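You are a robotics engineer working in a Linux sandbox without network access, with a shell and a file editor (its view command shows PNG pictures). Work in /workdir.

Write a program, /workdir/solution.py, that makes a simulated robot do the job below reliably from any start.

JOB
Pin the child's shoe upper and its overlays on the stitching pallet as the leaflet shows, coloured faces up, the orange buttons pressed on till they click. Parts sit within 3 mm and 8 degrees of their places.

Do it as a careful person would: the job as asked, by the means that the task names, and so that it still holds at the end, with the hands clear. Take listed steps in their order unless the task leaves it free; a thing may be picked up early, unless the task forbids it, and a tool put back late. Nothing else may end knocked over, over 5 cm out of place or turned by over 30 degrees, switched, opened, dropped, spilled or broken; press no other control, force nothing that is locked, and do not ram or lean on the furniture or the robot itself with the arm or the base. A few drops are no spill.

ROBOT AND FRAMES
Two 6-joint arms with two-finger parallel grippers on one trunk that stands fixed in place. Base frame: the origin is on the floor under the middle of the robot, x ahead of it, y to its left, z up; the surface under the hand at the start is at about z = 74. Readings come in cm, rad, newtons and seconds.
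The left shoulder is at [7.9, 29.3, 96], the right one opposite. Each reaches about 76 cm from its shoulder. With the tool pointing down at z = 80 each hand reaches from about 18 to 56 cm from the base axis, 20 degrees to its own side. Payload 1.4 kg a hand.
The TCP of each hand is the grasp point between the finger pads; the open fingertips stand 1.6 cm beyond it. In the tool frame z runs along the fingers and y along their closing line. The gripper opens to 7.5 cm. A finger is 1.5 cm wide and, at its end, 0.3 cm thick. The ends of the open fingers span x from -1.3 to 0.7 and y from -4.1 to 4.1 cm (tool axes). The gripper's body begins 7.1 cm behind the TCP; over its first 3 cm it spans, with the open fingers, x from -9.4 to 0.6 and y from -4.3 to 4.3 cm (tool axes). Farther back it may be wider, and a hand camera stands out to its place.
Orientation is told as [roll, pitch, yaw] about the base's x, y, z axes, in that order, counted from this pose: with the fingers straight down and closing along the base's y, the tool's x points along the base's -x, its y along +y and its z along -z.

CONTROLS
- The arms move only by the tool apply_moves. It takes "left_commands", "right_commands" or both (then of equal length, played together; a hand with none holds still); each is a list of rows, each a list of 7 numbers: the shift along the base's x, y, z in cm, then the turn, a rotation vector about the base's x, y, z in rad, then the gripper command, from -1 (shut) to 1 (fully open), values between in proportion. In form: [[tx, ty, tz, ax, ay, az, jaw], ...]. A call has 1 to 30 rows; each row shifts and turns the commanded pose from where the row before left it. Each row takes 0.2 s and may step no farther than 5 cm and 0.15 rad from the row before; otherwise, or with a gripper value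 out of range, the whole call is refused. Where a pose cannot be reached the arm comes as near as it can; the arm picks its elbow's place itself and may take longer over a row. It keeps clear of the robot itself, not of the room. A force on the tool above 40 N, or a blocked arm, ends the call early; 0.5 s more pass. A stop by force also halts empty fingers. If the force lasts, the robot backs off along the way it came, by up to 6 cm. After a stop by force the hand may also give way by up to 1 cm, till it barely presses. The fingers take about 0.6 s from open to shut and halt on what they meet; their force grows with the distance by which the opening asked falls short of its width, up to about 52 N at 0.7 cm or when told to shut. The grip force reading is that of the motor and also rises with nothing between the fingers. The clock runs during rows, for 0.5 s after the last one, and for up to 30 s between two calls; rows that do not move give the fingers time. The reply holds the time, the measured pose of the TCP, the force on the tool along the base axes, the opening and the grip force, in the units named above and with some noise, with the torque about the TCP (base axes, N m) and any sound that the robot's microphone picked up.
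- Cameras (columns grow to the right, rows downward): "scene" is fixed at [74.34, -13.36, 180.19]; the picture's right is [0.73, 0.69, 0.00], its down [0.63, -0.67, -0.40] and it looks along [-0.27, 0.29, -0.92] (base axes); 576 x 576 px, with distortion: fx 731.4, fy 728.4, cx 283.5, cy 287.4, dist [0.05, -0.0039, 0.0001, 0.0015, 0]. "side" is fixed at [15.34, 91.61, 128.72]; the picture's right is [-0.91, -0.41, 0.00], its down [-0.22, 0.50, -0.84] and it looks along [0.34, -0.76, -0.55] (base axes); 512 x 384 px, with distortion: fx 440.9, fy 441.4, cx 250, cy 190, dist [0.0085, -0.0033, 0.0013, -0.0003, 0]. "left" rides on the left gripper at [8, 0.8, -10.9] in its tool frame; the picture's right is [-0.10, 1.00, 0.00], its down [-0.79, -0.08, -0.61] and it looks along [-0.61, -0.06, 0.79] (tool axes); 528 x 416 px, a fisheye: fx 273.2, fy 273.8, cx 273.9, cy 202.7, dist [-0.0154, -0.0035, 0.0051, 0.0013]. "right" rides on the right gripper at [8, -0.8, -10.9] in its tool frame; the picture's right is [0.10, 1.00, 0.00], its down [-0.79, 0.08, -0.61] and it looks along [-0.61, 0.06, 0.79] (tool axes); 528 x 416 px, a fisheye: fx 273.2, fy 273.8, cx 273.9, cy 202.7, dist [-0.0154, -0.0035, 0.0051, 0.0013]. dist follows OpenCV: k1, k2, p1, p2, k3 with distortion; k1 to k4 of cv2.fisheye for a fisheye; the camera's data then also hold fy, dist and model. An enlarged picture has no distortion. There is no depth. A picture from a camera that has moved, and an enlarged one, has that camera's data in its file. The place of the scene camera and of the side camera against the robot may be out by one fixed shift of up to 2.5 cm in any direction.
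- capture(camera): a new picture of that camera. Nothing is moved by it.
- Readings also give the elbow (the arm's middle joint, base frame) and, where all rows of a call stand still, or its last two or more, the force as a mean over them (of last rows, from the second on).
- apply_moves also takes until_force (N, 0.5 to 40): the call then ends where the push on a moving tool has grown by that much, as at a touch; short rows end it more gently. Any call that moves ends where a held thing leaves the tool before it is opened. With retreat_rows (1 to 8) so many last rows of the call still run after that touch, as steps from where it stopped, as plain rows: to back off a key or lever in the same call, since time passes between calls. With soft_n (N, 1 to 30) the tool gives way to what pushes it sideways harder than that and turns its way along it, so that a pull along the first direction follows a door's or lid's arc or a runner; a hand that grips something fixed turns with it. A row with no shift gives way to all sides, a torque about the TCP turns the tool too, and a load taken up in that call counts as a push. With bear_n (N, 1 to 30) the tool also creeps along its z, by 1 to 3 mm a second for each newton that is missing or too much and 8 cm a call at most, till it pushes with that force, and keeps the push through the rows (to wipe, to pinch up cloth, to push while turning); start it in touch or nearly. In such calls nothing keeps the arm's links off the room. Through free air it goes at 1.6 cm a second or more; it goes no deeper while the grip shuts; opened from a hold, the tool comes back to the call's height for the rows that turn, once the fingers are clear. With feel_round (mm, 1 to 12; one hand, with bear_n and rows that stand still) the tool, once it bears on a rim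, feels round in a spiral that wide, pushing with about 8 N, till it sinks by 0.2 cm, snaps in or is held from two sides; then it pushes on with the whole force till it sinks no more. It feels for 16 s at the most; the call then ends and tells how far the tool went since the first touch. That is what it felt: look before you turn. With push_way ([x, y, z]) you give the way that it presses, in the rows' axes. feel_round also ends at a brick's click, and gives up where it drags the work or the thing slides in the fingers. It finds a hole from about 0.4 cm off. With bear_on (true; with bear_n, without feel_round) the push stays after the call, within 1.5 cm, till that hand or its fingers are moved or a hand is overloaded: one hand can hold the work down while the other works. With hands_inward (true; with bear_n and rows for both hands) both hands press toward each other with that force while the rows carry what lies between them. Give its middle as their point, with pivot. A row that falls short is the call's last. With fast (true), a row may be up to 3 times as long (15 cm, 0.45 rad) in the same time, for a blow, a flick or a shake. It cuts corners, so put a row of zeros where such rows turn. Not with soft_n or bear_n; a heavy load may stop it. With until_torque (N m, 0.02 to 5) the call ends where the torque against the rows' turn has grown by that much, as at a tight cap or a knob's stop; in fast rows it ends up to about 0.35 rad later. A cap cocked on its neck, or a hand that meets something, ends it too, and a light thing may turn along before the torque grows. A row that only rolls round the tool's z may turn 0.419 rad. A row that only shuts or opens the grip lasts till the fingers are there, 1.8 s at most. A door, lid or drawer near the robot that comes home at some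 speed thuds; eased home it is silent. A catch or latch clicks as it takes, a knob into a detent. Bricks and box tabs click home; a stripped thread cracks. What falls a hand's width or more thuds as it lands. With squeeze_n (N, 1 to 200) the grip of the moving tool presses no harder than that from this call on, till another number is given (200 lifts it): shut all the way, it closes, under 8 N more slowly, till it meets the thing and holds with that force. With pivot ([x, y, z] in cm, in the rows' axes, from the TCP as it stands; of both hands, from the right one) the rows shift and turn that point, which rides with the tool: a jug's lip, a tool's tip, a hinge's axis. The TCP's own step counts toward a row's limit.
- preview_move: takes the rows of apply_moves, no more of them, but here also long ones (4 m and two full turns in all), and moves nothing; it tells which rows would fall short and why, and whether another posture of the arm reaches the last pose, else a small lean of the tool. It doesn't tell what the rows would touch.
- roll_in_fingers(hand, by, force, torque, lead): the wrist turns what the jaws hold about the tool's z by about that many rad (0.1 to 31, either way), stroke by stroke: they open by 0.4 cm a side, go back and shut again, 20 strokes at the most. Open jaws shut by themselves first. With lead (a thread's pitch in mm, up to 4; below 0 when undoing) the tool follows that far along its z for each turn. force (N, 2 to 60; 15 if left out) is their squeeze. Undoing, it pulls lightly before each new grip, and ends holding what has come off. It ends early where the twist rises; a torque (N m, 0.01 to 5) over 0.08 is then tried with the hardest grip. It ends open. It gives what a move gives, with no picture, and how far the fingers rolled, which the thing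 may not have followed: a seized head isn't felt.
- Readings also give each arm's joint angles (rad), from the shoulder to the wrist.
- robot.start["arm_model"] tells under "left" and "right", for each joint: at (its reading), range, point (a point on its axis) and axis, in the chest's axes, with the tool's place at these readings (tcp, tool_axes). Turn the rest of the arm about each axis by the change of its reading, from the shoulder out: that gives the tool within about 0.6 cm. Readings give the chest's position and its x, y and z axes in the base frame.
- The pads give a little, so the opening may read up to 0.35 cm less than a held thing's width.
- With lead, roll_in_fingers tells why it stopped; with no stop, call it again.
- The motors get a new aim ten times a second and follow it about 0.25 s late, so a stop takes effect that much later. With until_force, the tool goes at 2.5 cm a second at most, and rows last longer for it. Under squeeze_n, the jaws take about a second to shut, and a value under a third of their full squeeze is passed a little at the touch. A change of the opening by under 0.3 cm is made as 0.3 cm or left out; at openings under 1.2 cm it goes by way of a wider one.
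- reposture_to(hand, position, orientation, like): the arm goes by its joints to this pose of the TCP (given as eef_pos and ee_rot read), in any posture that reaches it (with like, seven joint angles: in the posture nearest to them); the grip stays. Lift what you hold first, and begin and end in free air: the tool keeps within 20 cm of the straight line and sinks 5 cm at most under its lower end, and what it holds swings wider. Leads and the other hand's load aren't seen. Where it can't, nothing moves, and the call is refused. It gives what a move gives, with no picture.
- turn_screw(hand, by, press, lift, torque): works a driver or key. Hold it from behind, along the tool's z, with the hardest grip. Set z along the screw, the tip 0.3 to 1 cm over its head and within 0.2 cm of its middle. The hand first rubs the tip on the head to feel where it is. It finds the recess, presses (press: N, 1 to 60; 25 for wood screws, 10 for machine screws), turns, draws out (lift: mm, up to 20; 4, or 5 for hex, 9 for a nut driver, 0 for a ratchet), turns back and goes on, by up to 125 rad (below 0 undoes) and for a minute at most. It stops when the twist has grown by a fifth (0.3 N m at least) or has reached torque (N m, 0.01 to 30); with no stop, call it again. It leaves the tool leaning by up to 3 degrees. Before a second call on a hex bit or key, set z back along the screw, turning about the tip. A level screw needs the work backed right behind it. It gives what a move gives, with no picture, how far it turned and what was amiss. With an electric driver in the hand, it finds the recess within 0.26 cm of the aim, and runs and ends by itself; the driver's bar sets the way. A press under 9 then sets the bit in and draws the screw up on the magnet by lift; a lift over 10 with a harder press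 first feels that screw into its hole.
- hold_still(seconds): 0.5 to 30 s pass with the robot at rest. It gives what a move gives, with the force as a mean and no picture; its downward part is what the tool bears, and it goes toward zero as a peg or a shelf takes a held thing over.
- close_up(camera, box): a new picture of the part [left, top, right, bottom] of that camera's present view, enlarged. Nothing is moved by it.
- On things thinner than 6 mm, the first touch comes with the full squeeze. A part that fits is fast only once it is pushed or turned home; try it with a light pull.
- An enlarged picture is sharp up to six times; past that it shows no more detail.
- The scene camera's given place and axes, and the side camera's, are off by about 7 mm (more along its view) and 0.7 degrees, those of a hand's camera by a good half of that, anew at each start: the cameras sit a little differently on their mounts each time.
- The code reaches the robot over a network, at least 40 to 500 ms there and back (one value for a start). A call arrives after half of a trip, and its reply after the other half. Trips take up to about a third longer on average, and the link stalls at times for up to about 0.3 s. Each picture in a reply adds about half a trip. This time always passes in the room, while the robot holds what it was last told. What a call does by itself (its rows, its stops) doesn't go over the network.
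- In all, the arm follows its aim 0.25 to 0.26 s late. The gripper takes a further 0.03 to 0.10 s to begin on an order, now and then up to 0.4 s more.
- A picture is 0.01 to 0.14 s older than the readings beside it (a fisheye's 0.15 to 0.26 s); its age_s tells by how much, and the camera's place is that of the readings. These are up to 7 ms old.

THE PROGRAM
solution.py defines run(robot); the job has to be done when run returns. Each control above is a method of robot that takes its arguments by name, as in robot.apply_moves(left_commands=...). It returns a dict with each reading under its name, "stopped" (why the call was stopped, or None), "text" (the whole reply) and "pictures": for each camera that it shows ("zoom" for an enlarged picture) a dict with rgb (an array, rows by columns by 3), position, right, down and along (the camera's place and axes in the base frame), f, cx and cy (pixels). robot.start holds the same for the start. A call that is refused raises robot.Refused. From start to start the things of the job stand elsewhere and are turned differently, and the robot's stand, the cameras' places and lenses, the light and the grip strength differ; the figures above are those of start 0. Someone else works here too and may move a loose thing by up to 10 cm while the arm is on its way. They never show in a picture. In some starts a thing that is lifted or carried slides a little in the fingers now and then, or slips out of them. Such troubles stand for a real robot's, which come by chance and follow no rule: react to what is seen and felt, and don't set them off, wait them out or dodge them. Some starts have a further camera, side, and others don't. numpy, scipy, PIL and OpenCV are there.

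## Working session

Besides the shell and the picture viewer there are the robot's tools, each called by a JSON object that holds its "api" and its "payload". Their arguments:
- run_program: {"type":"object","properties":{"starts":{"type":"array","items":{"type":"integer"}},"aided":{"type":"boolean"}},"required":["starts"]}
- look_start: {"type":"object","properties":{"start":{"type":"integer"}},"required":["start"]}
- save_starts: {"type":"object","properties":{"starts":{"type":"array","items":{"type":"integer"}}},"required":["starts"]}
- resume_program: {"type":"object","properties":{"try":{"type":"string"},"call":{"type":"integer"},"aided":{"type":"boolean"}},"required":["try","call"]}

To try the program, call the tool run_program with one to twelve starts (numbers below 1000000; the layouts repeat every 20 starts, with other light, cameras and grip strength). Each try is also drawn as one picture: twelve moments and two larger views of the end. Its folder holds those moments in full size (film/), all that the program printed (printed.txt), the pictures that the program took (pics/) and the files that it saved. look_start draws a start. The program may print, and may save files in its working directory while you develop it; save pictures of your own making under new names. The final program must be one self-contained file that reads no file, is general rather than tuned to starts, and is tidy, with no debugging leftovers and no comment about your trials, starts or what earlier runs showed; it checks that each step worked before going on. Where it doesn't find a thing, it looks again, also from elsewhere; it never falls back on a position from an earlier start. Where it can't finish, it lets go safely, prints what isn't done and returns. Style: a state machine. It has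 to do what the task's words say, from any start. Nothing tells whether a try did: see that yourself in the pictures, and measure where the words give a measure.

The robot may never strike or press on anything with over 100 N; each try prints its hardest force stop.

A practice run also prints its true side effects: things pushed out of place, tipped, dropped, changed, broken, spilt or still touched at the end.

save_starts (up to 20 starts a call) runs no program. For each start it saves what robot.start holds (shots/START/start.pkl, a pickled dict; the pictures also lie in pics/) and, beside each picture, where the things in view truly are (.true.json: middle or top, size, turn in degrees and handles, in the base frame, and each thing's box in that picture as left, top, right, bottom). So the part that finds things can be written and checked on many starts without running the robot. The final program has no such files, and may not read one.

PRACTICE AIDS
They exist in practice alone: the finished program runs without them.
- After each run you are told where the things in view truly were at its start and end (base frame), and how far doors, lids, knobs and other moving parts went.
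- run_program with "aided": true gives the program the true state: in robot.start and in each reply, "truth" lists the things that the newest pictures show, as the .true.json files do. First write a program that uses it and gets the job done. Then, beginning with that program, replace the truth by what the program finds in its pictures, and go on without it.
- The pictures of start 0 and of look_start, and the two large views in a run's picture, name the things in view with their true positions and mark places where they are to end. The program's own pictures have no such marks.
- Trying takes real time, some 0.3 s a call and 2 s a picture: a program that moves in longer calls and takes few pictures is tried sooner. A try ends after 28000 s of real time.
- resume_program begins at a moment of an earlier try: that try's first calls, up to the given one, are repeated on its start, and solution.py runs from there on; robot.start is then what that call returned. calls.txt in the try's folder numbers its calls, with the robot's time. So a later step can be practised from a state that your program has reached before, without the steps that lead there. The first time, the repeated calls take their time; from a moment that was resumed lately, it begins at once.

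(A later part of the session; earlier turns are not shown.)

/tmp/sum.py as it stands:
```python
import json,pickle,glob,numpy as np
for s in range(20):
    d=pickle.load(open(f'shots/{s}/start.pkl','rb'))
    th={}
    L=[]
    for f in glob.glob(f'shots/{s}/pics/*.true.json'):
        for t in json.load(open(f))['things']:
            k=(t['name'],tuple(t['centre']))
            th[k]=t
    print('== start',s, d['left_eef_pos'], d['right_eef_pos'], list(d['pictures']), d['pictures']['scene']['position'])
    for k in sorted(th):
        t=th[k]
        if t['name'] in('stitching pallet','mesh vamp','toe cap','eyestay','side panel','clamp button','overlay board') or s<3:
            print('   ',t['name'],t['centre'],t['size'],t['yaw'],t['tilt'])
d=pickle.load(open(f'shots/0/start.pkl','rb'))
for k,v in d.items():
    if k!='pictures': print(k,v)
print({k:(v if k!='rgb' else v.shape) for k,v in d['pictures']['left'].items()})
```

```bash
cd /workdir && cat src/vision.py
```

```text
# ---------------------------------------------------------------- pictures

def logs(rgb):
    v = np.log(rgb + 6.0)
    return v[..., 1], v[..., 0] - v[..., 1], v[..., 2] - v[..., 1]


def green(rgb):
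    _, r, b = logs(rgb)
    return -r - 0.5 * b


def red(rgb):
    _, r, b = logs(rgb)
    return r + 0.8 * b


def blue(rgb):
    _, r, b = logs(rgb)
    return b - r


def orange(rgb):
    _, r, b = logs(rgb)
    return 0.7 * r - b


def white(rgb):
    g, _, b = logs(rgb)
    return 0.6 * g + 1.2 * b


def dark(rgb):
    g, _, b = logs(rgb)
    return b - 0.4 * g


def slate(rgb):
    g, _, b = logs(rgb)
    return b - 0.22 * g


class View:
    """One picture with its lens model and the camera's stated place."""

    def __init__(self, picture):
        self.rgb = picture["rgb"].astype(np.float32)
        self.size = np.array(self.rgb.shape[1::-1])
        axes = np.array([picture["right"], picture["down"], picture["along"]]).T
        self.place = pose(Rotation.from_matrix(axes).as_matrix(), picture["position"])
        self.focal = np.array([picture["f"], picture.get("fy", picture["f"])])
        self.centre = np.array([picture["cx"], picture["cy"]]) - 0.5
        self.fisheye = picture.get("model") == "fisheye"
        self.dist = np.array(picture.get("dist", np.zeros(5)), float)
        self.hidden = np.zeros(self.rgb.shape[:2], np.uint8)
        self.hidden[cv2.blur(self.rgb.max(axis=2), (3, 3)) < 3] = 1

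    def project(self, points):
        """Pixels of points given in the camera's frame."""
        k = self.dist
        if self.fisheye:
            r = np.hypot(points[..., 0], points[..., 1]) + 1e-9
            t = np.arctan2(r, points[..., 2])
            s = np.minimum(t, 1.3) ** 2
            xy = points[..., :2] * (t * (1 + s * (k[0] + s * (k[1] + s * (k[2] + s * k[3])))) / r)[..., None]
        else:
            x, y = np.moveaxis(points[..., :2] / np.maximum(points[..., 2:], 0.1), -1, 0)
            s = np.minimum(x * x + y * y, 1.0)
            gain = 1 + s * (k[0] + s * (k[1] + s * k[4]))
            xy = np.stack([x * gain + 2 * k[2] * x * y + k[3] * (s + 2 * x * x),
                           y * gain + 2 * k[3] * x * y + k[2] * (s + 2 * y * y)], -1)
        return xy * self.focal + self.centre

    def rays(self, pixels):
        """Unit directions, in the camera's frame, of pixels."""
        pixels = np.asarray(pixels, float)
        flat = (pixels - self.centre) / self.focal
        for _ in range(6):
            if self.fisheye:
                t = np.linalg.norm(flat, axis=-1, keepdims=True) + 1e-9
                rays = np.concatenate([flat * np.sin(t) / t, np.cos(t)], -1)
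            else:
                rays = unit(np.concatenate([flat, np.ones_like(flat[..., :1])], -1))
            flat = flat + (pixels - self.project(rays)) / self.focal
        return rays

    def colours(self, pixels):
        return cv2.remap(self.rgb, pixels.astype(np.float32), None, cv2.INTER_LINEAR, borderMode=cv2.BORDER_REPLICATE)

    def shows(self, pixels, border=3):
        inside = np.all((pixels >= border) & (pixels <= self.size - 1 - border), axis=-1)
        at = np.clip(np.rint(pixels), 0, self.size - 1).astype(int)
        return inside & (self.hidden[at[..., 1], at[..., 0]] == 0)

    def hide(self, outline, grow):
        """Marks what lies behind a closed outline, given in the camera's frame, as not to be searched."""
        pixels = np.rint(np.clip(self.project(outline), -4000, 4000)).astype(np.int32)
        cv2.fillPoly(self.hidden, [pixels], 1)
        cv2.polylines(self.hidden, [pixels], True, 1, 2 + int(2 * grow * self.scale(outline.mean(axis=0))))

    def hide_solid(self, corners, grow):
        """The same for a small convex body."""
        hull = cv2.convexHull(self.project(corners).astype(np.float32), returnPoints=False)
        self.hide(corners[hull[:, 0]], grow)

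    def copy(self):
        twin = copy.copy(self)
        twin.hidden = self.hidden.copy()
        return twin

    def scale(self, point):
        """Pixels per cm at a point given in the camera's frame."""
        return self.focal[0] / np.linalg.norm(point)


# ---------------------------------------------------------------- marks that a model is matched by

def ring(centre, radius, count=16):
    angles = np.arange(count) * 2 * math.pi / count
    return np.asarray(centre, float) + radius * np.c_[np.cos(angles), np.sin(angles)]


def at_height(points, z):
    return np.c_[points, np.full(len(points), z)]


def spread(corners, step, closed=True):
    """Evenly spaced points along a polyline, with the normals on its right-hand side."""
    corners = np.asarray(corners, float)
    path = np.vstack([corners, corners[:1]]) if closed else corners
    sides = np.diff(path, axis=0)
    ends = np.r_[0, np.cumsum(np.linalg.norm(sides, axis=1))]
    count = max(int(round(ends[-1] / step)), 2)
    along = (np.arange(count) + 0.5) * ends[-1] / count
    side = unit(sides[np.searchsorted(ends, along) - 1])
    points = np.stack([np.interp(along, ends, column) for column in path.T], -1)
    return points, np.c_[side[:, 1], -side[:, 0]]


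def peak_offset(values, index):
    """Sub-sample place of each row's peak at `index`."""
    rows = np.arange(len(values))
    index = np.clip(index, 1, values.shape[1] - 2)
    a, b, c = values[rows, index - 1], values[rows, index], values[rows, index + 1]
    return index + np.clip(0.5 * (a - c) / np.minimum(a - 2 * b + c, -1e-6), -1, 1)


class Edge:
    """An anticlockwise outline where the colour `tone` ends; `thick` is the depth of its side wall."""

    fine = False

    def __init__(self, corners, z, thick, tone, step, contrast=0.12, sigma=0.5, closed=True):
        points, normals = spread(corners, step, closed)
        self.points, self.normals = at_height(points, z), at_height(normals, 0)
        self.thick, self.tone, self.contrast, self.sigma = thick, tone, contrast, sigma

    def silhouette(self, eye):
        """Samples of the outline seen from `eye`: points, directions along and across it, and the top's edge."""
        facing = np.sum((eye - self.points) * self.normals, axis=1) > 0
        return self.points - np.outer(facing, UP) * self.thick, np.cross(UP, self.normals), self.normals, self.points

    def profiles(self, view, T, reach):
        """The visible samples, and the steps across them at which colours are compared."""
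        points, along, across, top = self.silhouette(inverse(T)[:3, 3])
        pixels = view.project(carry(T, points))
        along, across, top = (view.project(carry(T, p)) - pixels for p in (points + 0.01 * along, points + 0.01 * across, top))
        normals = unit(along[:, ::-1] * [1, -1] + 1e-12)
        normals *= np.sign(np.sum(normals * across, axis=1, keepdims=True))
        seen = view.shows(pixels) & view.shows(pixels + 2 * normals) & view.shows(pixels - 2 * normals)
        steps = np.arange(-2 * int(reach + 4), 2 * int(reach + 4) + 1) / 2.0
        return points[seen], pixels[seen], normals[seen], -np.sum(top * normals, axis=1)[seen], steps

    @staticmethod
    def across(view, pixels, normals, steps):
        line = pixels[:, None] + normals[:, None] * steps[None, :, None]
        side = normals[:, None, ::-1] * [1, -1]
        return sum(view.colours(line + k * side) for k in (-1, 0, 1)) / 3, view.shows(line, 1)

    def match(self, view, T, reach):
        points, pixels, normals, wall, steps = self.profiles(view, T, reach)
        if not len(points):
            return None
        rgb, seen = self.across(view, pixels, normals, steps)
        width = 2.0 if reach < 8 else 3.5
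        fall = -gaussian_filter1d(self.tone(rgb), width, axis=1, order=1) * width * 2.5
        score = np.tanh(fall / (3 * self.contrast))
        if self.thick:
            shade = -gaussian_filter1d(logs(rgb)[0], width, axis=1, order=1) * width * 2.5
            inner = np.clip(np.arange(len(steps)) - np.rint(2 * wall)[:, None].astype(int), 0, len(steps) - 1)
            score += 0.4 * np.tanh(np.take_along_axis(shade, inner, 1) / 0.3) * (wall[:, None] > 3) * (score > 0.2)
        score = np.where(seen & (np.abs(steps) <= reach), score * (1 - 0.35 * (steps / reach) ** 2), -1)
        best = np.argmax(score, axis=1)
        slope = np.linalg.norm(gaussian_filter1d(rgb, 1.6, axis=1, order=1), axis=2)
        near = np.abs(np.arange(len(steps)) - best[:, None]) <= 3
        place = peak_offset(slope, np.argmax(slope * near, axis=1))
        found = fall[np.arange(len(best)), best] > self.contrast
        return Matches(view, points, pixels + normals * (steps[0] + place / 2)[:, None], normals, found, self.sigma)


class LooseEdge(Edge):
    """The outline of something with a little play, of use only in pictures too coarse to show the play."""

    def match(self, view, T, reach):
        return super().match(view, T, reach) if view.fisheye else None


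class Drum(Edge):
    """The outline of a cylinder whose top edge is rounded off."""

    def __init__(self, radius, height, rounding, tone, contrast):
        super().__init__(ring((0, 0), radius, 64), 0.0, 0.0, tone, 2 * math.pi * radius / 64, contrast)
        self.radius, self.height, self.rounding = radius, height, rounding

    def silhouette(self, eye):
        out = self.normals
        sight = eye - self.radius * out + self.rounding * UP
        facing = np.sum(sight * out, axis=1)
        bulge = unit(out * abs(sight[0, 2]) + np.outer(np.maximum(-facing, 0), UP))
        top = (self.radius - self.rounding) * out + self.rounding * (bulge - UP)
        ends = np.where(((facing > 0) == (sight[0, 2] > 0))[:, None], self.radius * out - self.height * UP, top)
        half = math.acos(min(1.0, self.radius / np.linalg.norm(eye[:2])))
        sides = np.repeat([turn([0, 0, math.atan2(eye[1], eye[0]) + a])[:, 0] for a in (-half, half)], 10, 0)
        walls = self.radius * sides - np.outer(np.tile(np.linspace(self.rounding, self.height, 12)[1:-1], 2), UP)
        points = np.vstack([ends, walls])
        return points, np.vstack([np.cross(UP, out), np.tile(UP, (20, 1))]), np.vstack([out, sides]), points


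class Rim(Edge):
    """A hole's or an eyelet's rim, which may be lighter or darker than what surrounds it."""

    fine = True

    def __init__(self, centres, radius, z, sigma=0.5):
        circle = ring((0, 0), 1.0, 12)
        self.points = at_height(np.vstack([np.add(c, radius * circle) for c in centres]), z)
        self.normals = at_height(np.tile(circle, (len(centres), 1)), 0)
        self.thick, self.sigma, self.radius = 0.0, sigma, radius

    def match(self, view, T, reach):
        points, pixels, normals, _, steps = self.profiles(view, T, reach)
        if not len(points) or view.scale(carry(T, points[0])) * self.radius < 7:
            return None
        rgb, _ = self.across(view, pixels, normals, steps)
        slope = np.linalg.norm(gaussian_filter1d(rgb, 1.6, axis=1, order=1), axis=2)
        best = np.argmax(np.sqrt(slope) * np.maximum(1 - 0.7 * (steps / reach) ** 2, 0), axis=1)
        found = slope[np.arange(len(best)), best] > 2.0
        return Matches(view, points, pixels + normals * (steps[0] + peak_offset(slope, best) / 2)[:, None], normals, found, self.sigma)


class Line(Edge):
    """A thin white printed line."""

    def __init__(self, corners, z, step, width):
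        super().__init__(corners, z, 0.0, None, step, sigma=0.4)
        self.width = width

    def match(self, view, T, reach):
        points, pixels, normals, _, steps = self.profiles(view, T, reach + 3)
        if not len(points):
            return None
        rgb, seen = self.across(view, pixels, normals, steps)
        light = rgb[..., 0] + rgb[..., 2] + 12
        half = max(1.0, 0.5 * self.width * view.scale(carry(T, points.mean(axis=0))))
        core = gaussian_filter1d(light, 1.4 * half, axis=1)
        gap = int(round(2 * half + 4))
        ridge = np.log(core / np.maximum(np.roll(core, gap, 1), np.roll(core, -gap, 1)))
        score = np.where(seen & (np.abs(steps) <= reach), np.tanh(ridge / 0.3) * (1 - 0.35 * (steps / reach) ** 2), -1)
        best = np.argmax(score, axis=1)
        near = np.abs(np.arange(len(steps)) - best[:, None]) <= 2
        place = peak_offset(core, np.argmax(core * near, axis=1))
        found = ridge[np.arange(len(best)), best] > 0.07
        return Matches(view, points, pixels + normals * (steps[0] + place / 2)[:, None], normals, found, self.sigma)


class Tips:
    """The bright flat tips of pins."""

    fine = True

    def __init__(self, points, radius, sigma=0.25):
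        self.points, self.radius, self.sigma = np.asarray(points, float), radius, sigma

    def match(self, view, T, reach):
        rows = []
        for point in self.points:
            pixel = view.project(carry(T, point))
            if not view.shows(pixel + ring((0, 0), 3, 4)).all():
                continue
            axes = view.project(carry(T, point + self.radius * np.eye(3)[:2])) - pixel
            size = np.linalg.norm(axes, 2)
            shape = axes.T @ axes + 1.2 * np.eye(2)
            half = int(2.2 * size + 3)
            grid = np.dstack(np.meshgrid(*[np.arange(-half, half + 0.1, 0.5)] * 2))
            r = np.sqrt(np.einsum("...i,ij,...j", grid, np.linalg.inv(shape), grid))
            disc, halo = np.clip(1.25 - r, 0, 0.5), np.clip(0.45 - np.abs(r - 1.6), 0, 1)
            span = half + int(reach) + 1
            patch = view.colours(pixel + np.dstack(np.meshgrid(*[np.arange(-span, span + 0.1, 0.5)] * 2)))
            light = patch.min(axis=2) + 6
            inner, outer = (cv2.matchTemplate(light, (k / k.sum()).astype(np.float32), cv2.TM_CCORR) for k in (disc, halo))
            gain = inner - outer
            i, j = np.unravel_index(np.argmax(gain), gain.shape)
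            place = np.array([peak_offset(gain[i:i + 1], np.array([j]))[0], peak_offset(gain.T[j:j + 1], np.array([i]))[0]])
            found = inner[i, j] > 1.15 * outer[i, j] and 0 < min(i, j) and max(i, j) < len(gain) - 1
            rows += [(point, pixel + (place - (len(gain) - 1) / 2) / 2, normal, found) for normal in np.eye(2)]
        return Matches(view, *map(np.array, zip(*rows)), self.sigma) if rows else None


class Matches:
    """Model points and where a picture shows them, along one direction each."""

    def __init__(self, view, points, pixels, normals, found, sigma):
        self.view, self.sigma, self.tried = view, sigma, len(points)
        self.points, self.pixels, self.normals = points[found], pixels[found], normals[found]

    def misses(self, T):
        return np.sum((self.view.project(carry(T, self.points)) - self.pixels) * self.normals, axis=1)


class Fit:
    """The pose, in a camera's frame, at which a model's marks agree best with that camera's pictures.

    `slack` tells how far the guess may be out, in cm along and radians about the model's own axes;
    marks are looked for up to `within` cm from where the guess puts them.
    """

    def __init__(self, views, marks, guess, slack, within, pivot=(0.0, 0.0, 0.0)):
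        self.guess, self.slack, self.pivot = guess, np.asarray(slack, float), np.asarray(pivot, float)
        self.change = np.zeros(6)
        self.spread = np.diag(self.slack ** 2)
        self.refine(views, marks, within)

    @property
    def pose(self):
        return self.pose_at(self.change)

    def pose_at(self, change):
        R = turn(change[3:])
        return self.guess @ pose(R, change[:3] + self.pivot - R @ self.pivot)

    def refine(self, views, marks, within):
        reaches = np.array([within * view.scale(carry(self.pose, self.pivot)) for view in views])
        while True:
            reaches = np.clip(reaches, 2.0, 60.0)
            T = self.pose
            found = [(mark, mark.match(view, T, reach), reach) for view, reach in zip(views, reaches)
                     for mark in marks if reach <= 5 or not mark.fine]
            self.matches = [(mark, m) for mark, m, _ in found if m is not None]
            self.settle([(m, reach) for _, m, reach in found if m is not None and len(m.points)])
            if reaches.max() <= 2.0:
                return
            reaches *= 0.55

    def settle(self, groups):
        if not groups:
            return
        reach, sigma = np.repeat([(reach, m.sigma) for m, reach in groups], [len(m.points) for m, _ in groups], 0).T

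        def misses(change):
            T = self.pose_at(change)
            return np.concatenate([m.misses(T) for m, _ in groups])

        miss = misses(self.change)
        J = np.stack([misses(self.change + 1e-4 * e) - miss for e in np.eye(6)], 1) / 1e-4
        for part in (1.0, 0.7, 0.5, 0.35, 0.25, 0.25):
            weight = (1 + (miss / np.maximum(part * reach, 0.8)) ** 2) ** -2 / (sigma * reach / 2) ** 2
            self.spread = np.linalg.inv(J.T @ (J * weight[:, None]) + np.diag(self.slack ** -2))
            self.change = self.change - self.spread @ (J.T @ (weight * miss) + self.change / self.slack ** 2)
            miss = misses(self.change)

    def agreeing(self, only=None):
        """How many of the visible samples agree with the pose, and how many were visible."""
        groups = [m for mark, m in self.matches if only is None or mark in only]
        return sum(int(np.sum(np.abs(m.misses(self.pose)) < 1.3)) for m in groups), sum(m.tried for m in groups)

    def share(self, only=None):
        good, tried = self.agreeing(only)
        return good / (tried + 4)

    def doubt(self, point):
        """Standard error, in cm, of a model point's place."""
        J = np.c_[np.eye(3), np.cross(np.eye(3), np.asarray(point) - self.pivot).T]
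        return math.sqrt(np.trace(J @ self.spread @ J.T))


def search(view, camera, kind, middle, span, count):
    """The likeliest level poses of a kind of thing up to `span` cm from `middle`, the best first."""
    pitch = kind.pitch
    rim = int(kind.radius / pitch) + 2
    half = np.ceil(np.broadcast_to(span, 2) / pitch).astype(int)
    x, y = np.meshgrid(*[middle[k] + pitch * np.arange(-half[k] - rim, half[k] + rim + 1) for k in (0, 1)], indexing="ij")
    local = carry(inverse(camera), np.dstack([x, y, np.full_like(x, middle[2])]))
    pixels = view.project(local)
    seen = cv2.erode(np.uint8(view.shows(pixels, 1) & (local[..., 2] > 1)), np.ones((3, 3)))
    slope = np.array(np.gradient(cv2.GaussianBlur(kind.tone(view.colours(pixels)), (0, 0), 1.2))) * 3.3
    slope = np.float32(slope * seen / np.hypot(np.hypot(*slope), 2 * kind.contrast))
    points, normals = spread(kind.outline, kind.length / 44)
    yaws = np.linspace(0, 2 * math.pi / kind.symmetry, 1 + int(2 * math.pi / kind.symmetry * kind.radius / (1.6 * pitch)), False)
    scores = np.zeros((len(yaws), *(2 * half + 1)), np.float32)
    for score, yaw in zip(scores, yaws):
        R = turn([0, 0, yaw])[:2, :2]
        for (i, j), normal in zip(np.rint(points @ R.T / pitch).astype(int) + rim, np.float32(normals @ R.T)):
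            window = slope[:, i:i + score.shape[0], j:j + score.shape[1]]
            score -= normal[0] * window[0] + normal[1] * window[1]
    best, poses = scores.max(axis=0) / len(points), []
    while len(poses) < count and best.max() > 0.2:
        i, j = np.unravel_index(np.argmax(best), best.shape)
        poses.append(flat_pose(x[i + rim, j + rim], y[i + rim, j + rim], middle[2], yaws[np.argmax(scores[:, i, j])]))
        cv2.circle(best, (int(j), int(i)), int(max(1.5, kind.radius / 3) / pitch), 0, -1)
    return poses


class BareTable:
    """A map of how much empty table top there is round each point, from a picture of the whole bench."""

    PITCH, CORNER, SHAPE = 0.25, np.array([18.0, -36.0]), (192, 360)

    def __init__(self, view, camera, height, known):
        """`known` are points (x, y) most of which lie on the bare top."""
        grid = self.CORNER + self.PITCH * np.dstack(np.indices(self.SHAPE))
        pixels = view.project(carry(inverse(camera), np.dstack([grid, np.full(self.SHAPE, height)])))
        g, r, b = logs(cv2.GaussianBlur(view.colours(pixels), (0, 0), 1.0))
        at = self.cells(known)
        g, r, b = (c - np.median(c[at]) for c in (g, r, b))
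        plain = np.hypot(*np.gradient(g)) < 0.05
        like = (np.abs(r) < 0.06) & (np.abs(b + 0.5 * r) < 0.06) & (g > -0.8) & plain & view.shows(pixels)
        labels = cv2.connectedComponents(cv2.morphologyEx(np.uint8(like), cv2.MORPH_OPEN, np.ones((3, 3))), connectivity=4)[1]
        bare = np.isin(labels, np.flatnonzero(np.bincount(labels[at]) > 4)) & (labels > 0)
        self.map = cv2.distanceTransform(np.pad(np.uint8(bare), 1), cv2.DIST_L2, 5)[1:-1, 1:-1] * self.PITCH

    def cells(self, points):
        index = np.clip(np.rint((points[..., :2] - self.CORNER) / self.PITCH), 0, np.array(self.SHAPE) - 1).astype(int)
        return index[..., 0], index[..., 1]

    def room(self, points):
        """The least distance from the points in each row to anything but bare table."""
        return self.map[self.cells(points)].min(axis=-1)

    def spots(self, kind, height, near, within):
        """Level poses, up to `within` cm from a point, at which a thing fits."""
        shape = np.vstack([at_height(spread(kind.outline, 0.6)[0], 0), kind.inside])
        centres = self.CORNER + self.PITCH * np.argwhere(self.map[::2, ::2] > 0) * 2
        centres = centres[np.linalg.norm(centres - near, axis=1) < within]
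        spots = []
        for yaw in np.arange(0, 2 * math.pi, math.pi / 12):
            T = flat_pose(0, 0, height, yaw) @ pose(p=-shape.mean(axis=0))
            margin = self.room(centres[:, None] + carry(T, shape)[:, :2])
            while len(margin) and margin.max() > 0.2:
                k = np.argmax(margin)
                spots.append(shifted(T, (*centres[k], 0)))
                margin[np.linalg.norm(centres - centres[k], axis=1) < 3.5] = 0
        return np.reshape(spots, (-1, 4, 4))


class Camera:
    """One of the robot's cameras, fixed at the pose `camera`."""

    def __init__(self, robot, name):
        self.robot, self.name = robot, name

    def view(self, reply):
        return View(next(iter(reply["pictures"].values())))

    def look(self):
        return self.view(self.robot.capture(camera=self.name))

    def zoom(self, wide, points):
        """An enlarged picture of points given in the camera's frame."""
        pixels = wide.project(points)
        half = min(max(44, 0.55 * np.ptp(pixels, axis=0).max() + 10), wide.size.min() / 2)
        middle = np.clip((pixels.min(axis=0) + pixels.max(axis=0)) / 2, half, wide.size - half)
        return self.view(self.robot.close_up(camera=self.name, box=[int(v) for v in (*(middle - half), *(middle + half))]))

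    def sharpen(self, wide, fit, kind):
        """Refines a fit in an enlarged picture; returns both pictures."""
        views = [wide, self.zoom(wide, carry(fit.pose, np.vstack(kind.rims)))]
        fit.refine(views, kind.marks, max(0.15, 4 / wide.scale(fit.pose[:3, 3])))
        return views
```

```bash
cd /workdir && ls tools runs && cat tools/build.sh tools/tr.sh tools/sum.py tools/pics.py tools/replay.py tools/mot2.py
```

```text
runs:
002_start0
003_start0
004_start2
004_start9
005_start4
006_start14
006_start26
006_start3
006_start45
006_start50
006_start8
007_start4
007_start9
008_start9
009_start0
009_start1
009_start12
009_start4
009_start6
009_start9

tools:
bare1.py
btn1.py
build.sh
colstat.py
ev.py
fake.py
fing1.py
fing2.py
fing3.py
geo1.py
geo2.py
geo3.py
geo4.py
geo5.py
hc1.py
lib.py
mont.py
mot1.py
mot2.py
pics.py
plan1.py
plan2.py
plan3.py
replay.py
sum.py
surv1.py
top1.py
tr.sh
vgrasp.py
#!/bin/bash
cd /workdir; cat src/kin.py src/vision.py src/shapes.py src/hand.py src/plan.py src/job.py src/dev.py "$@" > solution.py; python3 -m py_compile solution.py && python3 -c "exec(open('solution.py').read())"
#!/bin/bash
# tr.sh RUN from to [grep]
awk -v a=$2 -v b=$3 '$1+0>=a && $1+0<=b && $2 ~ /^[0-9.]+$/ {$2=""; print}' /workdir/runs/$1/trace.txt | grep -E "${4:-.}" | sed 's/\[ /[/g; s/ \]/]/g' | cut -c1-170
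# one line per cycle
import sys,re
for run in sys.argv[1:]:
    print('==',run); cur=''; n=0
    for l in open(f'/workdir/runs/{run}/trace.txt'):
        m=re.match(r'\s*(\d+)\s+([\d.]+) (.*)',l)
        if not m: continue
        c,t,x=m.groups(); x=x.strip()
        if x.startswith('move'):
            if cur: print(cur)
            w=x.split(); cur='%s %s'%(c,re.sub(r'\s+',' ',x[5:]).replace(' lean ','').replace('width','w').replace('cost','c').replace('True','').replace('False','REST'))
            cur=re.sub(r'(\d)\.\d+(?=[ \]])',lambda m:m.group(0)[:3],cur)
        elif x in('pinch','align','lower','press','release','lay','put_back','let_go','scan','finish','fetch','inspect','tamp','upend','push'): cur+=' '+x[:3].upper(); n=0
        elif x.startswith('miss') or x.startswith('at grip'): cur+='.'
        elif x.startswith('STOPPED'): cur+=' STOP@'+c
        elif x.startswith('PINNED'): cur+=' ok'
        elif x.startswith('Traceback'): cur+=' CRASH'
    print(cur)
from lib import *
import cv2
from mont import mont
st,log=pickle.load(open(f'runs/{sys.argv[1]}/rec.pkl','rb'))
base=int(open(f'runs/{sys.argv[1]}/trace.txt').read().split()[0])
ims=[]
for i in map(int,sys.argv[4:]):
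    while not log[i-base-1][2].get('pictures'): i-=1
    im=cv2.imdecode(list(log[i-base-1][2]['pictures'].values())[0]['rgb'],1); cv2.putText(im,str(i),(4,18),0,.6,(0,255,255),2); ims.append(im)
mont(ims,'/tmp/m.png',int(sys.argv[2]),float(sys.argv[3]))
# replay.py RUN call [call..] : re-run the recorded try from the state before the first call, drawing the fits made at these calls
from lib import *
import cv2,base64
from mont import mont
run=sys.argv[1]; want=list(map(int,sys.argv[2:]))
g={}; exec(compile(open(os.environ.get('SRC',f'runs/{run}/solution.py')).read(),'solution.py','exec'),g)
st,log=pickle.load(open(f'runs/{run}/rec.pkl','rb')); states=pickle.load(open(f'runs/{run}/states.pkl','rb')); base=states[0][0]
un=lambda r: dict(r,pictures={k:dict(p,rgb=cv2.imdecode(p['rgb'],1)[...,::-1].copy()) for k,p in r['pictures'].items()})
n0,name,blob=[s for s in states if s[0]<want[0]][-1]
class Stop(Exception): pass
class R:
    Refused=Stop
    def __init__(s): s.i=n0-base; s.start=un(log[s.i-1][2] if s.i else st)
    def __getattr__(s,name):
        def call(**k):
            if s.i+base>=want[-1]: raise g['Done']()
            n,_,r=log[s.i]; s.i+=1
            if n!=name: print('diverged at',s.i+base,n,name); raise g['Done']()
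            return un(r)
        return call
ims=[]
def hook(l,f):
    if int(l.split()[0]) in want:
        print(l[:200])
        if f is not None and os.environ.get('W','') in l:
            for v in {id(m.view.rgb):m.view for _,m in f.matches}.values(): ims.append(draw(g,f,v))
g['DEV'].update(hook=hook,resume=(n0,name,base64.b64encode(blob)))
os.makedirs('/tmp/fk',exist_ok=True); os.chdir('/tmp/fk'); g['run'](R())
if ims: mont(ims,'/tmp/m.png',min(len(ims),int(os.environ.get('C',4))),float(os.environ.get('S',0.9)))
from lib import *
g=load('kin','vision','shapes','hand'); globals().update(g)
def moves(run):
    st,log=pickle.load(open(f'runs/{run}/rec.pkl','rb'))
    out=[];S={}
    rd=lambda r,k: pose(Rotation.from_euler("xyz",r[k+"_ee_rot"]).as_matrix()@TOOL_DOWN,r[k+"_eef_pos"])
    for k in('left','right'):
        S[k]=dict(ch=Chain(st['arm_model'][k],np.array(st['chest position'])),aim=rd(st,k),read=rd(st,k),q=np.array(st[k+'_joint angles'])[[0,1,3,4,5,6]])
    for i,(name,kw,r) in enumerate(log):
        if name!='apply_moves': continue
        for k in S:
            if k+'_commands' not in kw: continue
            s=S[k]; a=s['aim']
            for row in kw[k+'_commands']: a=pose(turn(row[3:6])@a[:3,:3],a[:3,3]+row[:3])
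            n=rd(r,k); q=lambda T:s['ch'].solve(T)[0]; qn=np.array(r[k+'_joint angles'])[[0,1,3,4,5,6]]
            if r['stopped']: a=n
            out.append(dict(i=i+1,side=k,a0=q(s['aim']),a1=q(a),r0=q(s['read']),r1=q(n),j0=s['q'],j1=qn,T=n,A=a,n=len(kw[k+'_commands']),r=r,t=r['t']))
            s['aim']=a;s['read']=n;s['q']=qn
    return out
if __name__=='__main__':
    M=moves(sys.argv[1]); f=lambda v:' '.join('%5.1f'%x if abs(x)<.1e3 else '%5.0f'%x for x in v*1e3)
    for m in M:
        if int(sys.argv[2])<=m['i']<=int(sys.argv[3]): print('%3d %s n%-2d cmd'%(m['i'],m['side'][0],m['n']),f(m['a1']-m['a0']),'| lag',f(m['a1']-m['r1']),'| xyz',((m['A']-m['T'])[:3,3]).round(2),'q',m['j1'].round(2))
```

```bash
cd /workdir && python3 tools/sum.py 009_start0 009_start6 009_start1 009_start4 009_start9 009_start12; ls runs/009_start0
```

```text
== 009_start0
20 vamp left10 w 6.8 c 1.5 [49.7 48.0] -> [46.7 22.8]  PIN. ALI...... LOW. REL. ok
63 toe cap left41 w 3.1 c 15.4 [58.0 -1.6] -> [39.5 22.8]  PIN. ALI.......... LOW. ALI.......... LOW. ALI... LOW. ALI.......... LOW. ALI......... LOW. PUT LAY LET
234 toe cap right41 w 3.2 c 15.8 [58.2 -4.2] -> [ 32.4 -11.1 ] REST PIN. LAY LET
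256 toe cap left20 w 3.1 c 2.2 [ 31.6 -11.5] -> [39.5 22.8]  PIN. ALI... LOW. REL. ok
292 eyestay left10 w 1.8 c 1.5 [41.0 -1.2] -> [50.1 25.6]  PIN LET
304 eyestay left10 w 1.8 c 1.5 [41.0 -1.2] -> [50.1 25.6]  PIN. ALI.... LOW. REL. ok
341 eyestay left20 w 1.8 c 2.0 [46.1 -1.3] -> [50.1 20.0]  PIN. ALI.... LOW. REL. ok
376 side panel left20 w 4.2 c 2.3 [51.9 2.9] -> [51.6 29.4]  PIN. ALI... LOW. ALI... LOW. ALI.... LOW. ALI..... LOW. ALI.... LOW. PUT LAY LET
472 side panel left20 w 4.2 c 2.1 [51.6 3.3] -> [51.6 29.4]  PIN. ALI..... LOW. REL. ok
509 side panel left28 w 4.2 c 3.9 [51.8 -5.9] -> [51.6 16.2]  PIN. ALI... LOW. ALI.... LOW. ALI.. LOW. ALI..... LOW. ALI.. LOW. PUT LAY LET
597 side panel left28 w 4.2 c 4.8 [52.4 -6.0] -> [51.6 16.2]  PIN. ALI... LOW. REL. ok
631 button left10 w 2.0 c 1.3 [37.2 48.8] -> [39.5 22.8]  PIN. ALI... LOW. PRE REL. ok
665 button left10 w 2.0 c 1.5 [33.2 5.8] -> [51.4 30.5]  PIN. ALI... LOW. PRE REL. ok
698 button left10 w 2.0 c 1.6 [34.4 0.1] -> [51.4 15.2]  PIN. ALI... LOW. PRE REL. ok FIN
== 009_start6
14 vamp left10 w 6.7 c 1.3 [38.1 36.5] -> [45.9 9.7]  PIN. ALI... LOW. REL. ok
45 toe cap right20 w 3.1 c 3.0 [ 56.0 -14.0] -> [38.7 9.6]  PIN. ALI.... LOW. ALI........ LOW. ALI.. LOW. ALI.... LOW. ALI.... LOW. PUT LAY LET
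149 toe cap right20 w 3.1 c 2.8 [ 55.4 -13.8] -> [38.7 9.6]  PIN. ALI. STOP@164 LET
171 toe cap left0 w 3.1 c 1.3 [38.8 9.3] -> [38.7 9.6]  PIN. ALI... LOW. REL. ok
203 eyestay left20 w 1.8 c 2.3 [ 38.9 -15.3] -> [49.2 12.6]  PIN. ALI... LOW. REL. ok
235 eyestay left28 w 1.8 c 3.5 [ 43.9 -14.8] -> [49.3 7.0]  PIN LET
248 eyestay left28 w 1.8 c 3.5 [ 43.9 -14.8] -> [49.3 7.0]  PIN. ALI... LOW. REL. ok
281 side panel right28 w 4.2 c 3.9 [ 49.9 -19.0] -> [50.9 3.2]  PIN. ALI..... LOW. ALI..... LOW. ALI.... LOW. ALI... LOW. ALI... LOW. PUT LAY LET
380 side panel left28 w 4.2 c 3.9 [ 49.2 -10.1] -> [50.7 16.4]  PIN. ALI... LOW. ALI... LOW. ALI... LOW. ALI.. LOW. ALI.... LOW. PUT LAY LET
466 side panel left28 w 4.2 c 3.9 [ 49.3 -10.1] -> [50.7 16.4]  PIN. ALI....... LOW. ALI..... LOW. REL. ok
528 side panel right28 w 4.2 c 3.9 [ 50.6 -18.0] -> [50.9 3.2]  PIN. ALI.... LOW. ALI.... LOW. ALI.... LOW. ALI.... LOW. ALI... LOW. REL. ok
623 button left0 w 2.0 c 1.4 [29.7 18.2] -> [38.7 9.6]  PIN. ALI... LOW. PRE REL. ok
658 button left10 w 2.0 c 1.4 [27.4 -6.1] -> [50.5 17.5]  PIN. ALI... LOW. PRE REL. ok
692 button left28 w 2.0 c 3.3 [61.2 6.6] -> [50.7 2.1]  PIN. ALI.. LOW. PRE REL. ok FIN
== 009_start1
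14 vamp left20 w 6.7 c 2.2 [51.0 35.7] -> [54.8 7.6]  PIN. ALI... LOW. REL. ok
45 toe cap right28 w 3.2 c 6.6 [ 60.5 -15.2] -> [47.6 7.4]  PIN. ALI.... LOW. ALI.... LOW. REL. ok
96 eyestay left36 w 1.8 c 7.4 [ 43.7 -14.7] -> [58.1 10.5]  PIN. ALI... LOW. ALI... LOW. REL. ok
140 eyestay right36 w 1.8 c 8.7 [ 48.8 -14.9] -> [58.2 4.9]  PIN. ALI... LOW. REL. ok
179 side panel right36 w 4.2 c 8.9 [ 54.0 -19.3] -> [59.8 1.2 ]  PIN. ALI......... LOW. ALI.... LOW. ALI...... LOW. ALI....... LOW. ALI....... LOW. PUT LAY LET
317 side panel right36 w 4.2 c 9.2 [ 54.3 -19.2] -> [59.9 1.2 ]  PIN. ALI....... LOW. ALI....... LOW. ALI..... LOW. ALI.... LOW. ALI....... LOW. PUT LAY LET
446 side panel right36 w 4.2 c 8.9 [ 54.8 -19.1] -> [59.9 1.2]  PIN. ALI... LOW. REL. ok
478 side panel right20 w 4.2 c 10.8 [ 54.6 -10.7] -> [38. 8.2] REST PIN. LAY LET
501 side panel left28 w 4.2 c 3.5 [38.2 8.3] -> [59.5 14.3]  PIN LET
512 side panel left28 w 4.2 c 3.7 [37.2 16.0] -> [59.5 14.3]  PIN. ALI... LOW. REL. ok
545 button left0 w 2.0 c 1.7 [37.5 28.8] -> [47.6 7.4]  PIN. ALI... LOW. PRE REL. ok
579 button left20 w 2.0 c 3.0 [39.4 -3.1] -> [59.3 15.4]  PIN. ALI..... LOW. ALI......... STOP@639 LET
647 button left28 w 2.0 c 4.3 [58.7 16.4 ] -> [58.3 16.4]  PIN. ALI.... STOP@674 LET
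682 button left28 w 2.0 c 5.7 [57.8 17.0] -> [57.4 17.1]  PIN LET
694 button left28 w 2.0 c 5.7 [57.8 17.0] -> [57.4 17.1]  PIN LET
706 button left28 w 2.0 c 5.7 [57.8 17.0] -> [57.4 17.1]  PIN LET
719 button left28 w 2.0 c 5.7 [57.8 17.0] -> [57.4 17.1]  PIN LET
731 button left28 w 2.0 c 5.1 [57.8 17.0] -> [57.4 17.1]  PIN LET
744 button left28 w 2.0 c 5.1 [57.8 17.0] -> [57.4 17.1]  PIN LET
756 button left28 w 2.0 c 5.7 [57.8 17.0] -> [57.4 17.1]  PIN LET
769 button left28 w 2.0 c 5.1 [57.8 17.0] -> [57.4 17.1]  PIN LET
781 button left28 w 2.0 c 5.7 [57.8 17.0] -> [57.4 17.1]  PIN LET
794 button left28 w 2.0 c 5.1 [57.8 17.0] -> [57.4 17.1]  PIN LET
807 button left28 w 2.0 c 5.7 [57.8 17.0] -> [57.4 17.1]  PIN FIN
== 009_start4
14 vamp left10 w 6.7 c 1.4 [49.7 37.5] -> [44.6 11.3]  PIN. ALI..... LOW. REL. ok
51 toe cap right20 w 3.1 c 3.7 [ 52.7 -13.8] -> [37.4 11.5]  PIN. ALI... LOW. REL. ok
84 eyestay left20 w 1.8 c 2.6 [ 35.9 -15.1] -> [48.0 14.0]  PIN. ALI.... LOW. REL. ok
119 eyestay left28 w 1.8 c 3.8 [ 40.9 -14.8] -> [47.8 8.4]  PIN. ALI.... LOW. REL. ok
155 side panel left28 w 4.2 c 4.3 [46.2 -9.9] -> [49.6 17.7]  PIN. ALI... LOW. ALI..... LOW. ALI... LOW. ALI.... LOW. ALI...... LOW. PUT LAY LET
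259 side panel left28 w 4.2 c 5.7 [ 46.6 -10.2] -> [49.6 17.7]  PIN. ALI..... LOW. ALI.... LOW. ALI... LOW. ALI... LOW. ALI....... LOW. PUT LAY LET
375 side panel right28 w 4.2 c 6.1 [ 46.7 -18.6] -> [49.2 4.6]  PIN. ALI....... LOW. ALI... LOW. REL. ok SCA
470 side panel right28 w 4.2 c 9.5 [ 46.8 -10.5] -> [27. 2.2] REST PIN LET SCA
518 side panel right28 w 4.2 c 9.6 [ 46.8 -10.5] -> [27. -0.7] REST PIN. LAY LET
540 side panel left10 w 4.2 c 1.6 [29.6 -0.2] -> [49.6 17.7]  PIN. ALI..... LOW. ALI....... LOW. REL. ok
603 button left0 w 2.0 c 1.4 [30.4 26.6] -> [37.3 11.5]  PIN. ALI..... LOW. PRE REL. ok
649 button left0 w 2.0 c 1.6 [34.5 31.7] -> [49.4 18.8]  PIN. ALI....... LOW. ALI...... LOW. ALI... LOW. ALI........ LOW. ALI.... LOW. PRE REL. ok
769 button left20 w 2.0 c 2.3 [29.2 7.8] -> [49.0 3.5]  PIN. ALI.... LOW. ALI. LOW. PRE REL. ok FIN
== 009_start9
 SCA
17 vamp left10 w 6.7 c 1.4 [40.3 31.2] -> [43.2 5.5]  PIN. ALI..... PUT LAY LET SCA
61 vamp left10 w 6.7 c 1.4 [40.0 31.0] -> [43.2 5.5]  PIN. ALI PUT LAY LET SCA
90 vamp left10 w 6.7 c 1.4 [40.0 31.1 ] -> [43.2 5.5]  PIN. ALI PUT LAY LET SCA
119 vamp left10 w 6.7 c 1.4 [40.1 31.1] -> [43.2 5.5]  PIN. ALI... LOW. REL. ok
150 toe cap right10 w 3.1 c 1.9 [ 47.1 -19.6] -> [36.0 5.4]  PIN. ALI.... LOW. REL. ok
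186 eyestay right20 w 1.8 c 2.8 [ 35.0 -20.3] -> [46.5 2.7]  PIN. ALI.... LOW. REL. ok
221 eyestay left28 w 1.8 c 3.3 [ 29.9 -20.6] -> [46.5 8.3]  PIN. ALI...... LOW. REL. ok
263 side panel right20 w 4.2 c 2.6 [ 40.9 -24.4] -> [48.1 -1. ]  PIN. ALI... LOW. REL. ok
294 side panel left36 w 4.2 c 8.0 [ 40.7 -15.5] -> [48. 12.1]  PIN. ALI.... LOW. ALI... LOW. ALI...... LOW. ALI.... LOW. ALI.. LOW. PUT LAY LET
394 side panel left36 w 4.2 c 7.4 [ 41.3 -15.1 ] -> [48. 12.1]  PIN. LET
410 side panel left36 w 4.2 c 7.1 [ 41.3 -14.2 ] -> [48. 12.1]  PIN. ALI.... LOW. REL. ok
451 button left0 w 2.0 c 1.5 [25.9 21.3] -> [36.0 5.4]  PIN. ALI.... LOW. PRE REL. ok
489 button left20 w 2.0 c 2.0 [55.1 20.8] -> [47.8 13.2]  PIN. ALI... LOW. PRE REL. ok
526 button right20 w 2.0 c 2.2 [27.7 -5.2] -> [47.9 -2.0]  PIN LET
538 button right20 w 2.0 c 2.1 [24.0 0.5] -> [47.9 -2.0]  PIN. ALI...... LOW. PRE REL. PIN LET
591 button right20 w 2.0 c 2.3 [47.8 -2.1] -> [47.9 -2.0]  PIN. ALI.. LOW. PRE REL. PIN. ALI... LOW. PRE REL
654 button right20 w 2.0 c 2.1 [45.5 -4.2] -> [45.6 -4.1 ]  PIN. ALI......... PUT LAY STOP@700 LET
706 button left28 w 2.0 c 3.9 [41.7 -8.4] -> [41.9 -8.4]  PIN. ALI. LOW. PRE REL. ok FIN
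== 009_start12
 SCA
19 vamp left10 w 6.8 c 9.2 [53.6 39.5] -> [53.6 39.5] REST PIN. LAY LET SCA
50 vamp left20 w 6.8 c 2.4 [55.9 39.6] -> [54.5 11.1]  PIN. ALI... LOW. REL. ok
84 toe cap right28 w 3.2 c 17.7 [ 57.4 -15.3] -> [35.6 -2.3] REST PIN. LAY LET
106 toe cap left28 w 3.1 c 8.5 [35.5 -2.4] -> [61.7 11.7]  PIN. LET
129 toe cap left28 w 3.1 c 7.9 [37.5 -1.7 ] -> [61.7 11.7]  PIN. ALI LET
149 toe cap left28 w 2.6 c 8.8 [61.9 11.4] -> [61.7 11.7]  PIN. LET
163 toe cap left28 w 2.6 c 10.3 [62.0 11.6 ] -> [61.7 11.7]  PIN LET
174 toe cap left28 w 2.6 c 10.3 [62.0 11.6 ] -> [61.7 11.7]  PIN LET
185 toe cap left28 w 2.6 c 10.3 [62.0 11.6 ] -> [61.7 11.7]  PIN. LET
202 toe cap left36 w 3.1 c 14.6 [62.5 11.7] -> [61.8 11.7]  PIN. LET
216 toe cap left36 w 1.9 c 16.3 [61.9 11.5] -> [61.8 11.8 ]  PIN. LET SCA FIN
calls.txt
film
film.png
pics
printed.txt
rec.pkl
solution.py
states.pkl
trace.txt
```

View /workdir/start0/pics/000_scene.png

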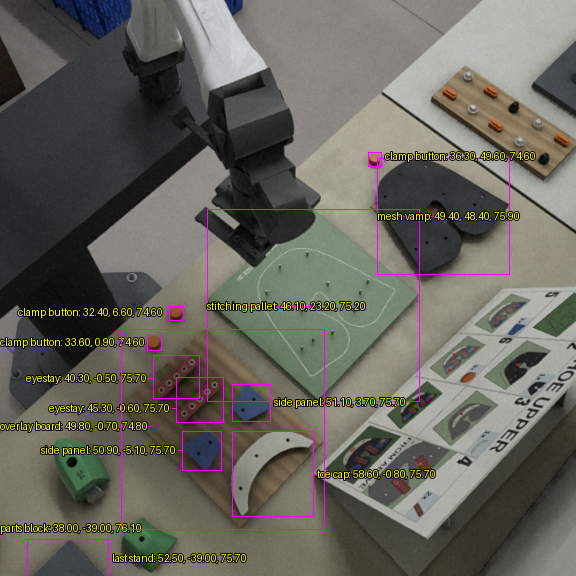

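```bash
cd /workdir && tools/tr.sh 009_start0 292 312; echo; tools/tr.sh 009_start6 235 256; echo; tools/tr.sh 009_start1 501 520; echo; tools/tr.sh 009_start1 682 700
```

```text
292  spot eyestay [46.12 -1.37 76.04] 89 0.86 0.94
292  plan
292  move eyestay left lean 10 width 1.8 cost 1.5 [41.08 -1.27] -> [50.1 25.67] True
292  reach
295  spot eyestay [40.44 -0.89 76.01] 87 0.95 0.95
295  pinch
298  part [40.57 -1.05 75.92] tilt [3.7 -0.2] moved [0.13 -0.17 -0.09] [(110, 220), (10, 60)] doubt 0.044
298  let_go
299  survey
302  scene pallet [46.76 22.85 73.47] 0.95
303  spot eyestay [41.08 -1.27 75.99] 88 0.87 0.95
304  spot eyestay [46.12 -1.37 76.03] 89 0.85 0.94
304  plan
304  move eyestay left lean 10 width 1.8 cost 1.5 [41.08 -1.27] -> [50.1 25.66] True
304  reach
307  spot eyestay [40.48 -0.87 76.03] 87 0.96 0.96
307  pinch
310  part [40.52 -0.87 76.12] tilt [1.3 0.9] moved [0.04 -0. 0.09] [(183, 220), (16, 60)] doubt 0.022

235  spot eyestay [43.9 -14.88 75.32] 94 0.94 0.98
235  plan
235  move eyestay left lean 28 width 1.8 cost 3.5 [43.9 -14.88] -> [49.35 7.03] True
235  reach
239  spot eyestay [43.65 -15.43 76.49] 95 0.95 0.86
239  pinch
242  part [43.83 -15.43 76.4] tilt [1.4 1.2] moved [0.18 0. -0.09] [(108, 220), (80, 120)] doubt 0.031
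242  let_go
243  survey
247  scene pallet [45.96 9.78 75.71] 0.81
248  spot eyestay [43.9 -14.87 75.31] 94 0.96 0.98
248  plan
248  move eyestay left lean 28 width 1.8 cost 3.5 [43.9 -14.87] -> [49.34 7.02] True
248  reach
252  spot eyestay [43.67 -15.49 76.43] 95 0.94 0.90
252  pinch
255  part [43.79 -15.4 76.53] tilt [1.6 1.] moved [0.12 0.09 0.1] [(204, 220), (114, 120)] doubt 0.011
256  at grip [-0.01 0.02 0.25] [1.1, -0.4, -0.4]

501  spot side panel [38.29 8.34 74.48] -0 0.96 0.97
501  plan
501  move side panel left lean 28 width 4.2 cost 3.5 [38.29 8.34] -> [59.52 14.34] True
501  reach
504  spot side panel [38.2 7.5 74.05] -3 0.96 0.96
504  pinch
507  part [38.32 6.38 74.48] tilt [19. 7.5] moved [0.12 -1.11 0.43] [(20, 213), (0, 24)] doubt 1.053
507  let_go
508  survey
511  scene pallet [54.86 7.63 77.75] 0.91
512  spot side panel [37.26 16.02 74.53] -0 0.96 0.97
512  plan
512  move side panel left lean 28 width 4.2 cost 3.7 [37.26 16.02] -> [59.52 14.34] True
512  reach
515  spot side panel [37.36 15.61 73.94] -3 0.96 0.95
515  pinch
518  part [37.44 15.79 74.01] tilt [-0. 0.5] moved [0.08 0.18 0.06] [(220, 220), (15, 24)] doubt 0.007
519  at grip [0.07 -0.05 0.21] [-1.6, 0.3, 4.5]
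520  gap 4.12 19.5 width 4.2

682  spot button [39.78 3.07 74.31] 15 0.73 0.85
682  plan
682  move button left lean 28 width 2.0 cost 5.7 [57.87 17.08] -> [57.45 17.14] True
682  reach
685  spot button [58.14 14.9 70.96] 0 0.92 0.94
685  pinch
688  part [57.56 15.08 71.89] tilt [6.2 -6.] moved [-0.58 0.18 0.93] [(32, 168)] doubt 0.050
688  let_go
689  survey
692  scene pallet [54.06 8.83 77.28] 0.98
693  spot button [57.87 17.08 75.67] 15 0.77 0.87
694  spot button [39.78 3.07 74.29] 15 0.75 0.88
694  plan
694  move button left lean 28 width 2.0 cost 5.7 [57.87 17.08] -> [57.45 17.14] True
694  reach
697  spot button [58.12 14.85 70.96] 15 0.88 0.95
697  pinch
700  part [57. 15.69 71.92] tilt [-0.6 -21.4] moved [-1.12 0.84 0.96] [(75, 168)] doubt 0.055
700  let_go
```

```bash
cd /workdir && tools/tr.sh 009_start0 63 135 | grep -v "^[0-9]* *pallet"
```

```text
63  spot toe cap [58.03 -1.65 76.7] -91 0.96 0.98
63  plan
63  move toe cap left lean 41 width 3.15 cost 15.4 [58.03 -1.65] -> [39.56 22.86] True
63  reach
67  spot toe cap [57.92 -1.19 76.47] -93 0.95 0.90
67  pinch
70  part [57.71 -1.08 76.43] tilt [-1.4 0.1] moved [-0.21 0.11 -0.04] [(182, 220), (0, 0)] doubt 0.014
73  part [57.75 -1.11 76.48] tilt [-1.4 0.2] moved [0.04 -0.03 0.05] [(191, 220), (0, 0)] doubt 0.013
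74  at grip [-0.02 0.07 -0.3] [-2.0, -0.2, 0.3]
75  gap 3.15 17.5 width 3.15
78  part [57.54 -1.05 77.93] tilt [-1.1 -0.6] moved [0.01 -0.03 0.32] [(105, 149), (0, 0)] doubt 0.041
78  bring
79  align
81  part [39.2 22.8 78.34] tilt [0.4 0.5] moved [-0.02 -0.03 0.03] [(146, 150), (0, 0)] doubt 0.020
81  miss [-0.82 -0.52] mean [-0.81 -0.37] z 2.84 3.07
84  part [39.6 23.04 77.33] tilt [-0.1 -0.1] moved [0.01 -0.01 -0.01] [(144, 150), (0, 0)] doubt 0.020
84  miss [0.25 -0.03] mean [0.24 -0.03] z 2.04 2.06
87  part [39.53 23.12 76.86] tilt [-0.1 0.2] moved [-0. 0.01 -0.] [(143, 150), (0, 0)] doubt 0.020
87  miss [0.72 -0.03] mean [0.72 -0.02] z 1.56 1.58
90  part [39.68 23.18 76.89] tilt [-0. -0.1] moved [-0. 0. -0.] [(141, 150), (0, 0)] doubt 0.020
90  miss [0.06 0.12] mean [0.06 0.12] z 1.71 1.74
93  part [39.39 23.01 76.82] tilt [0.3 0.1] moved [-0. -0. 0.] [(141, 151), (0, 0)] doubt 0.019
93  miss [-1.62 -0.1] mean [-1.61 -0.1] z 1.85 1.91
96  part [39.77 23.06 77.08] tilt [-0.3 -0.3] moved [0. -0. 0.01] [(141, 150), (0, 0)] doubt 0.021
96  miss [1.66 0.09] mean [1.66 0.09] z 1.53 1.61
99  part [39.41 23.24 76.67] tilt [0.3 0.] moved [-0.02 0.01 0.01] [(139, 147), (0, 0)] doubt 0.024
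99  miss [-1.69 -0.07] mean [-1.68 -0.07] z 1.82 1.87
102  part [39.44 24.32 77.09] tilt [1. -2.6] moved [0.01 -0.02 0.01] [(141, 150), (0, 0)] doubt 0.020
102  miss [0.04 -0.52] mean [0.06 -0.23] z 1.34 1.81
105  part [39.82 21.93 76.93] tilt [-1.1 2.1] moved [-0. 0.01 0.01] [(144, 149), (0, 0)] doubt 0.020
105  miss [0.16 0.6] mean [0.12 0.39] z 1.67 2.05
108  part [39.44 23.09 76.98] tilt [-0.1 0.1] moved [0. -0. -0.] [(143, 150), (0, 0)] doubt 0.021
108  miss [1.49 -0.22] mean [1.48 -0.22] z 1.58 1.61
109  lower
110  force [-1.8, 1.1, 5.3] None [0.04 0.01 0.45]
112  part [39.59 23.14 76.51] tilt [0.3 -0.1] moved [-0.02 0.02 0.03] [(139, 146), (0, 0)] doubt 0.025
112  miss [-1.48 0.09] mean [-1.47 0.09] z 1.63 1.67
113  align
115  part [39.56 24.46 77.62] tilt [1.6 -0.2] moved [0.01 -0.01 -0.01] [(137, 147), (0, 0)] doubt 0.026
115  miss [-0.02 -0.1] mean [-0.02 -0.09] z 2.03 2.07
118  part [39.46 23.16 76.83] tilt [0.1 -0.2] moved [-0.01 0.01 0.] [(136, 147), (0, 0)] doubt 0.026
118  miss [-1.69 -0.04] mean [-1.68 -0.04] z 1.98 2.02
121  part [39.65 22.92 77.12] tilt [-0. -0.3] moved [0.01 -0. 0.02] [(138, 148), (0, 0)] doubt 0.026
121  miss [-0.01 0.12] mean [-0.01 0.11] z 1.92 1.96
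124  part [39.7 23.08 77.14] tilt [0.4 -0.3] moved [-0.01 0.01 0.03] [(138, 147), (0, 0)] doubt 0.027
124  miss [-0.29 0.09] mean [-0.29 0.09] z 1.85 1.91
127  part [39.69 23.02 77.04] tilt [-0.3 0.3] moved [0.01 -0.01 0.02] [(133, 147), (0, 0)] doubt 0.028
127  miss [0.28 0.14] mean [0.28 0.13] z 1.86 1.87
130  part [39.65 22.91 77.08] tilt [-0.1 -0.2] moved [-0.01 0.01 0.02] [(137, 147), (0, 0)] doubt 0.029
130  miss [0.23 0.04] mean [0.23 0.03] z 1.74 1.81
133  part [39.53 22.95 76.96] tilt [0.2 0.5] moved [-0. 0. 0.] [(138, 147), (0, 0)] doubt 0.028
133  miss [0.17 -0.05] mean [0.17 -0.02] z 1.71 1.8
```

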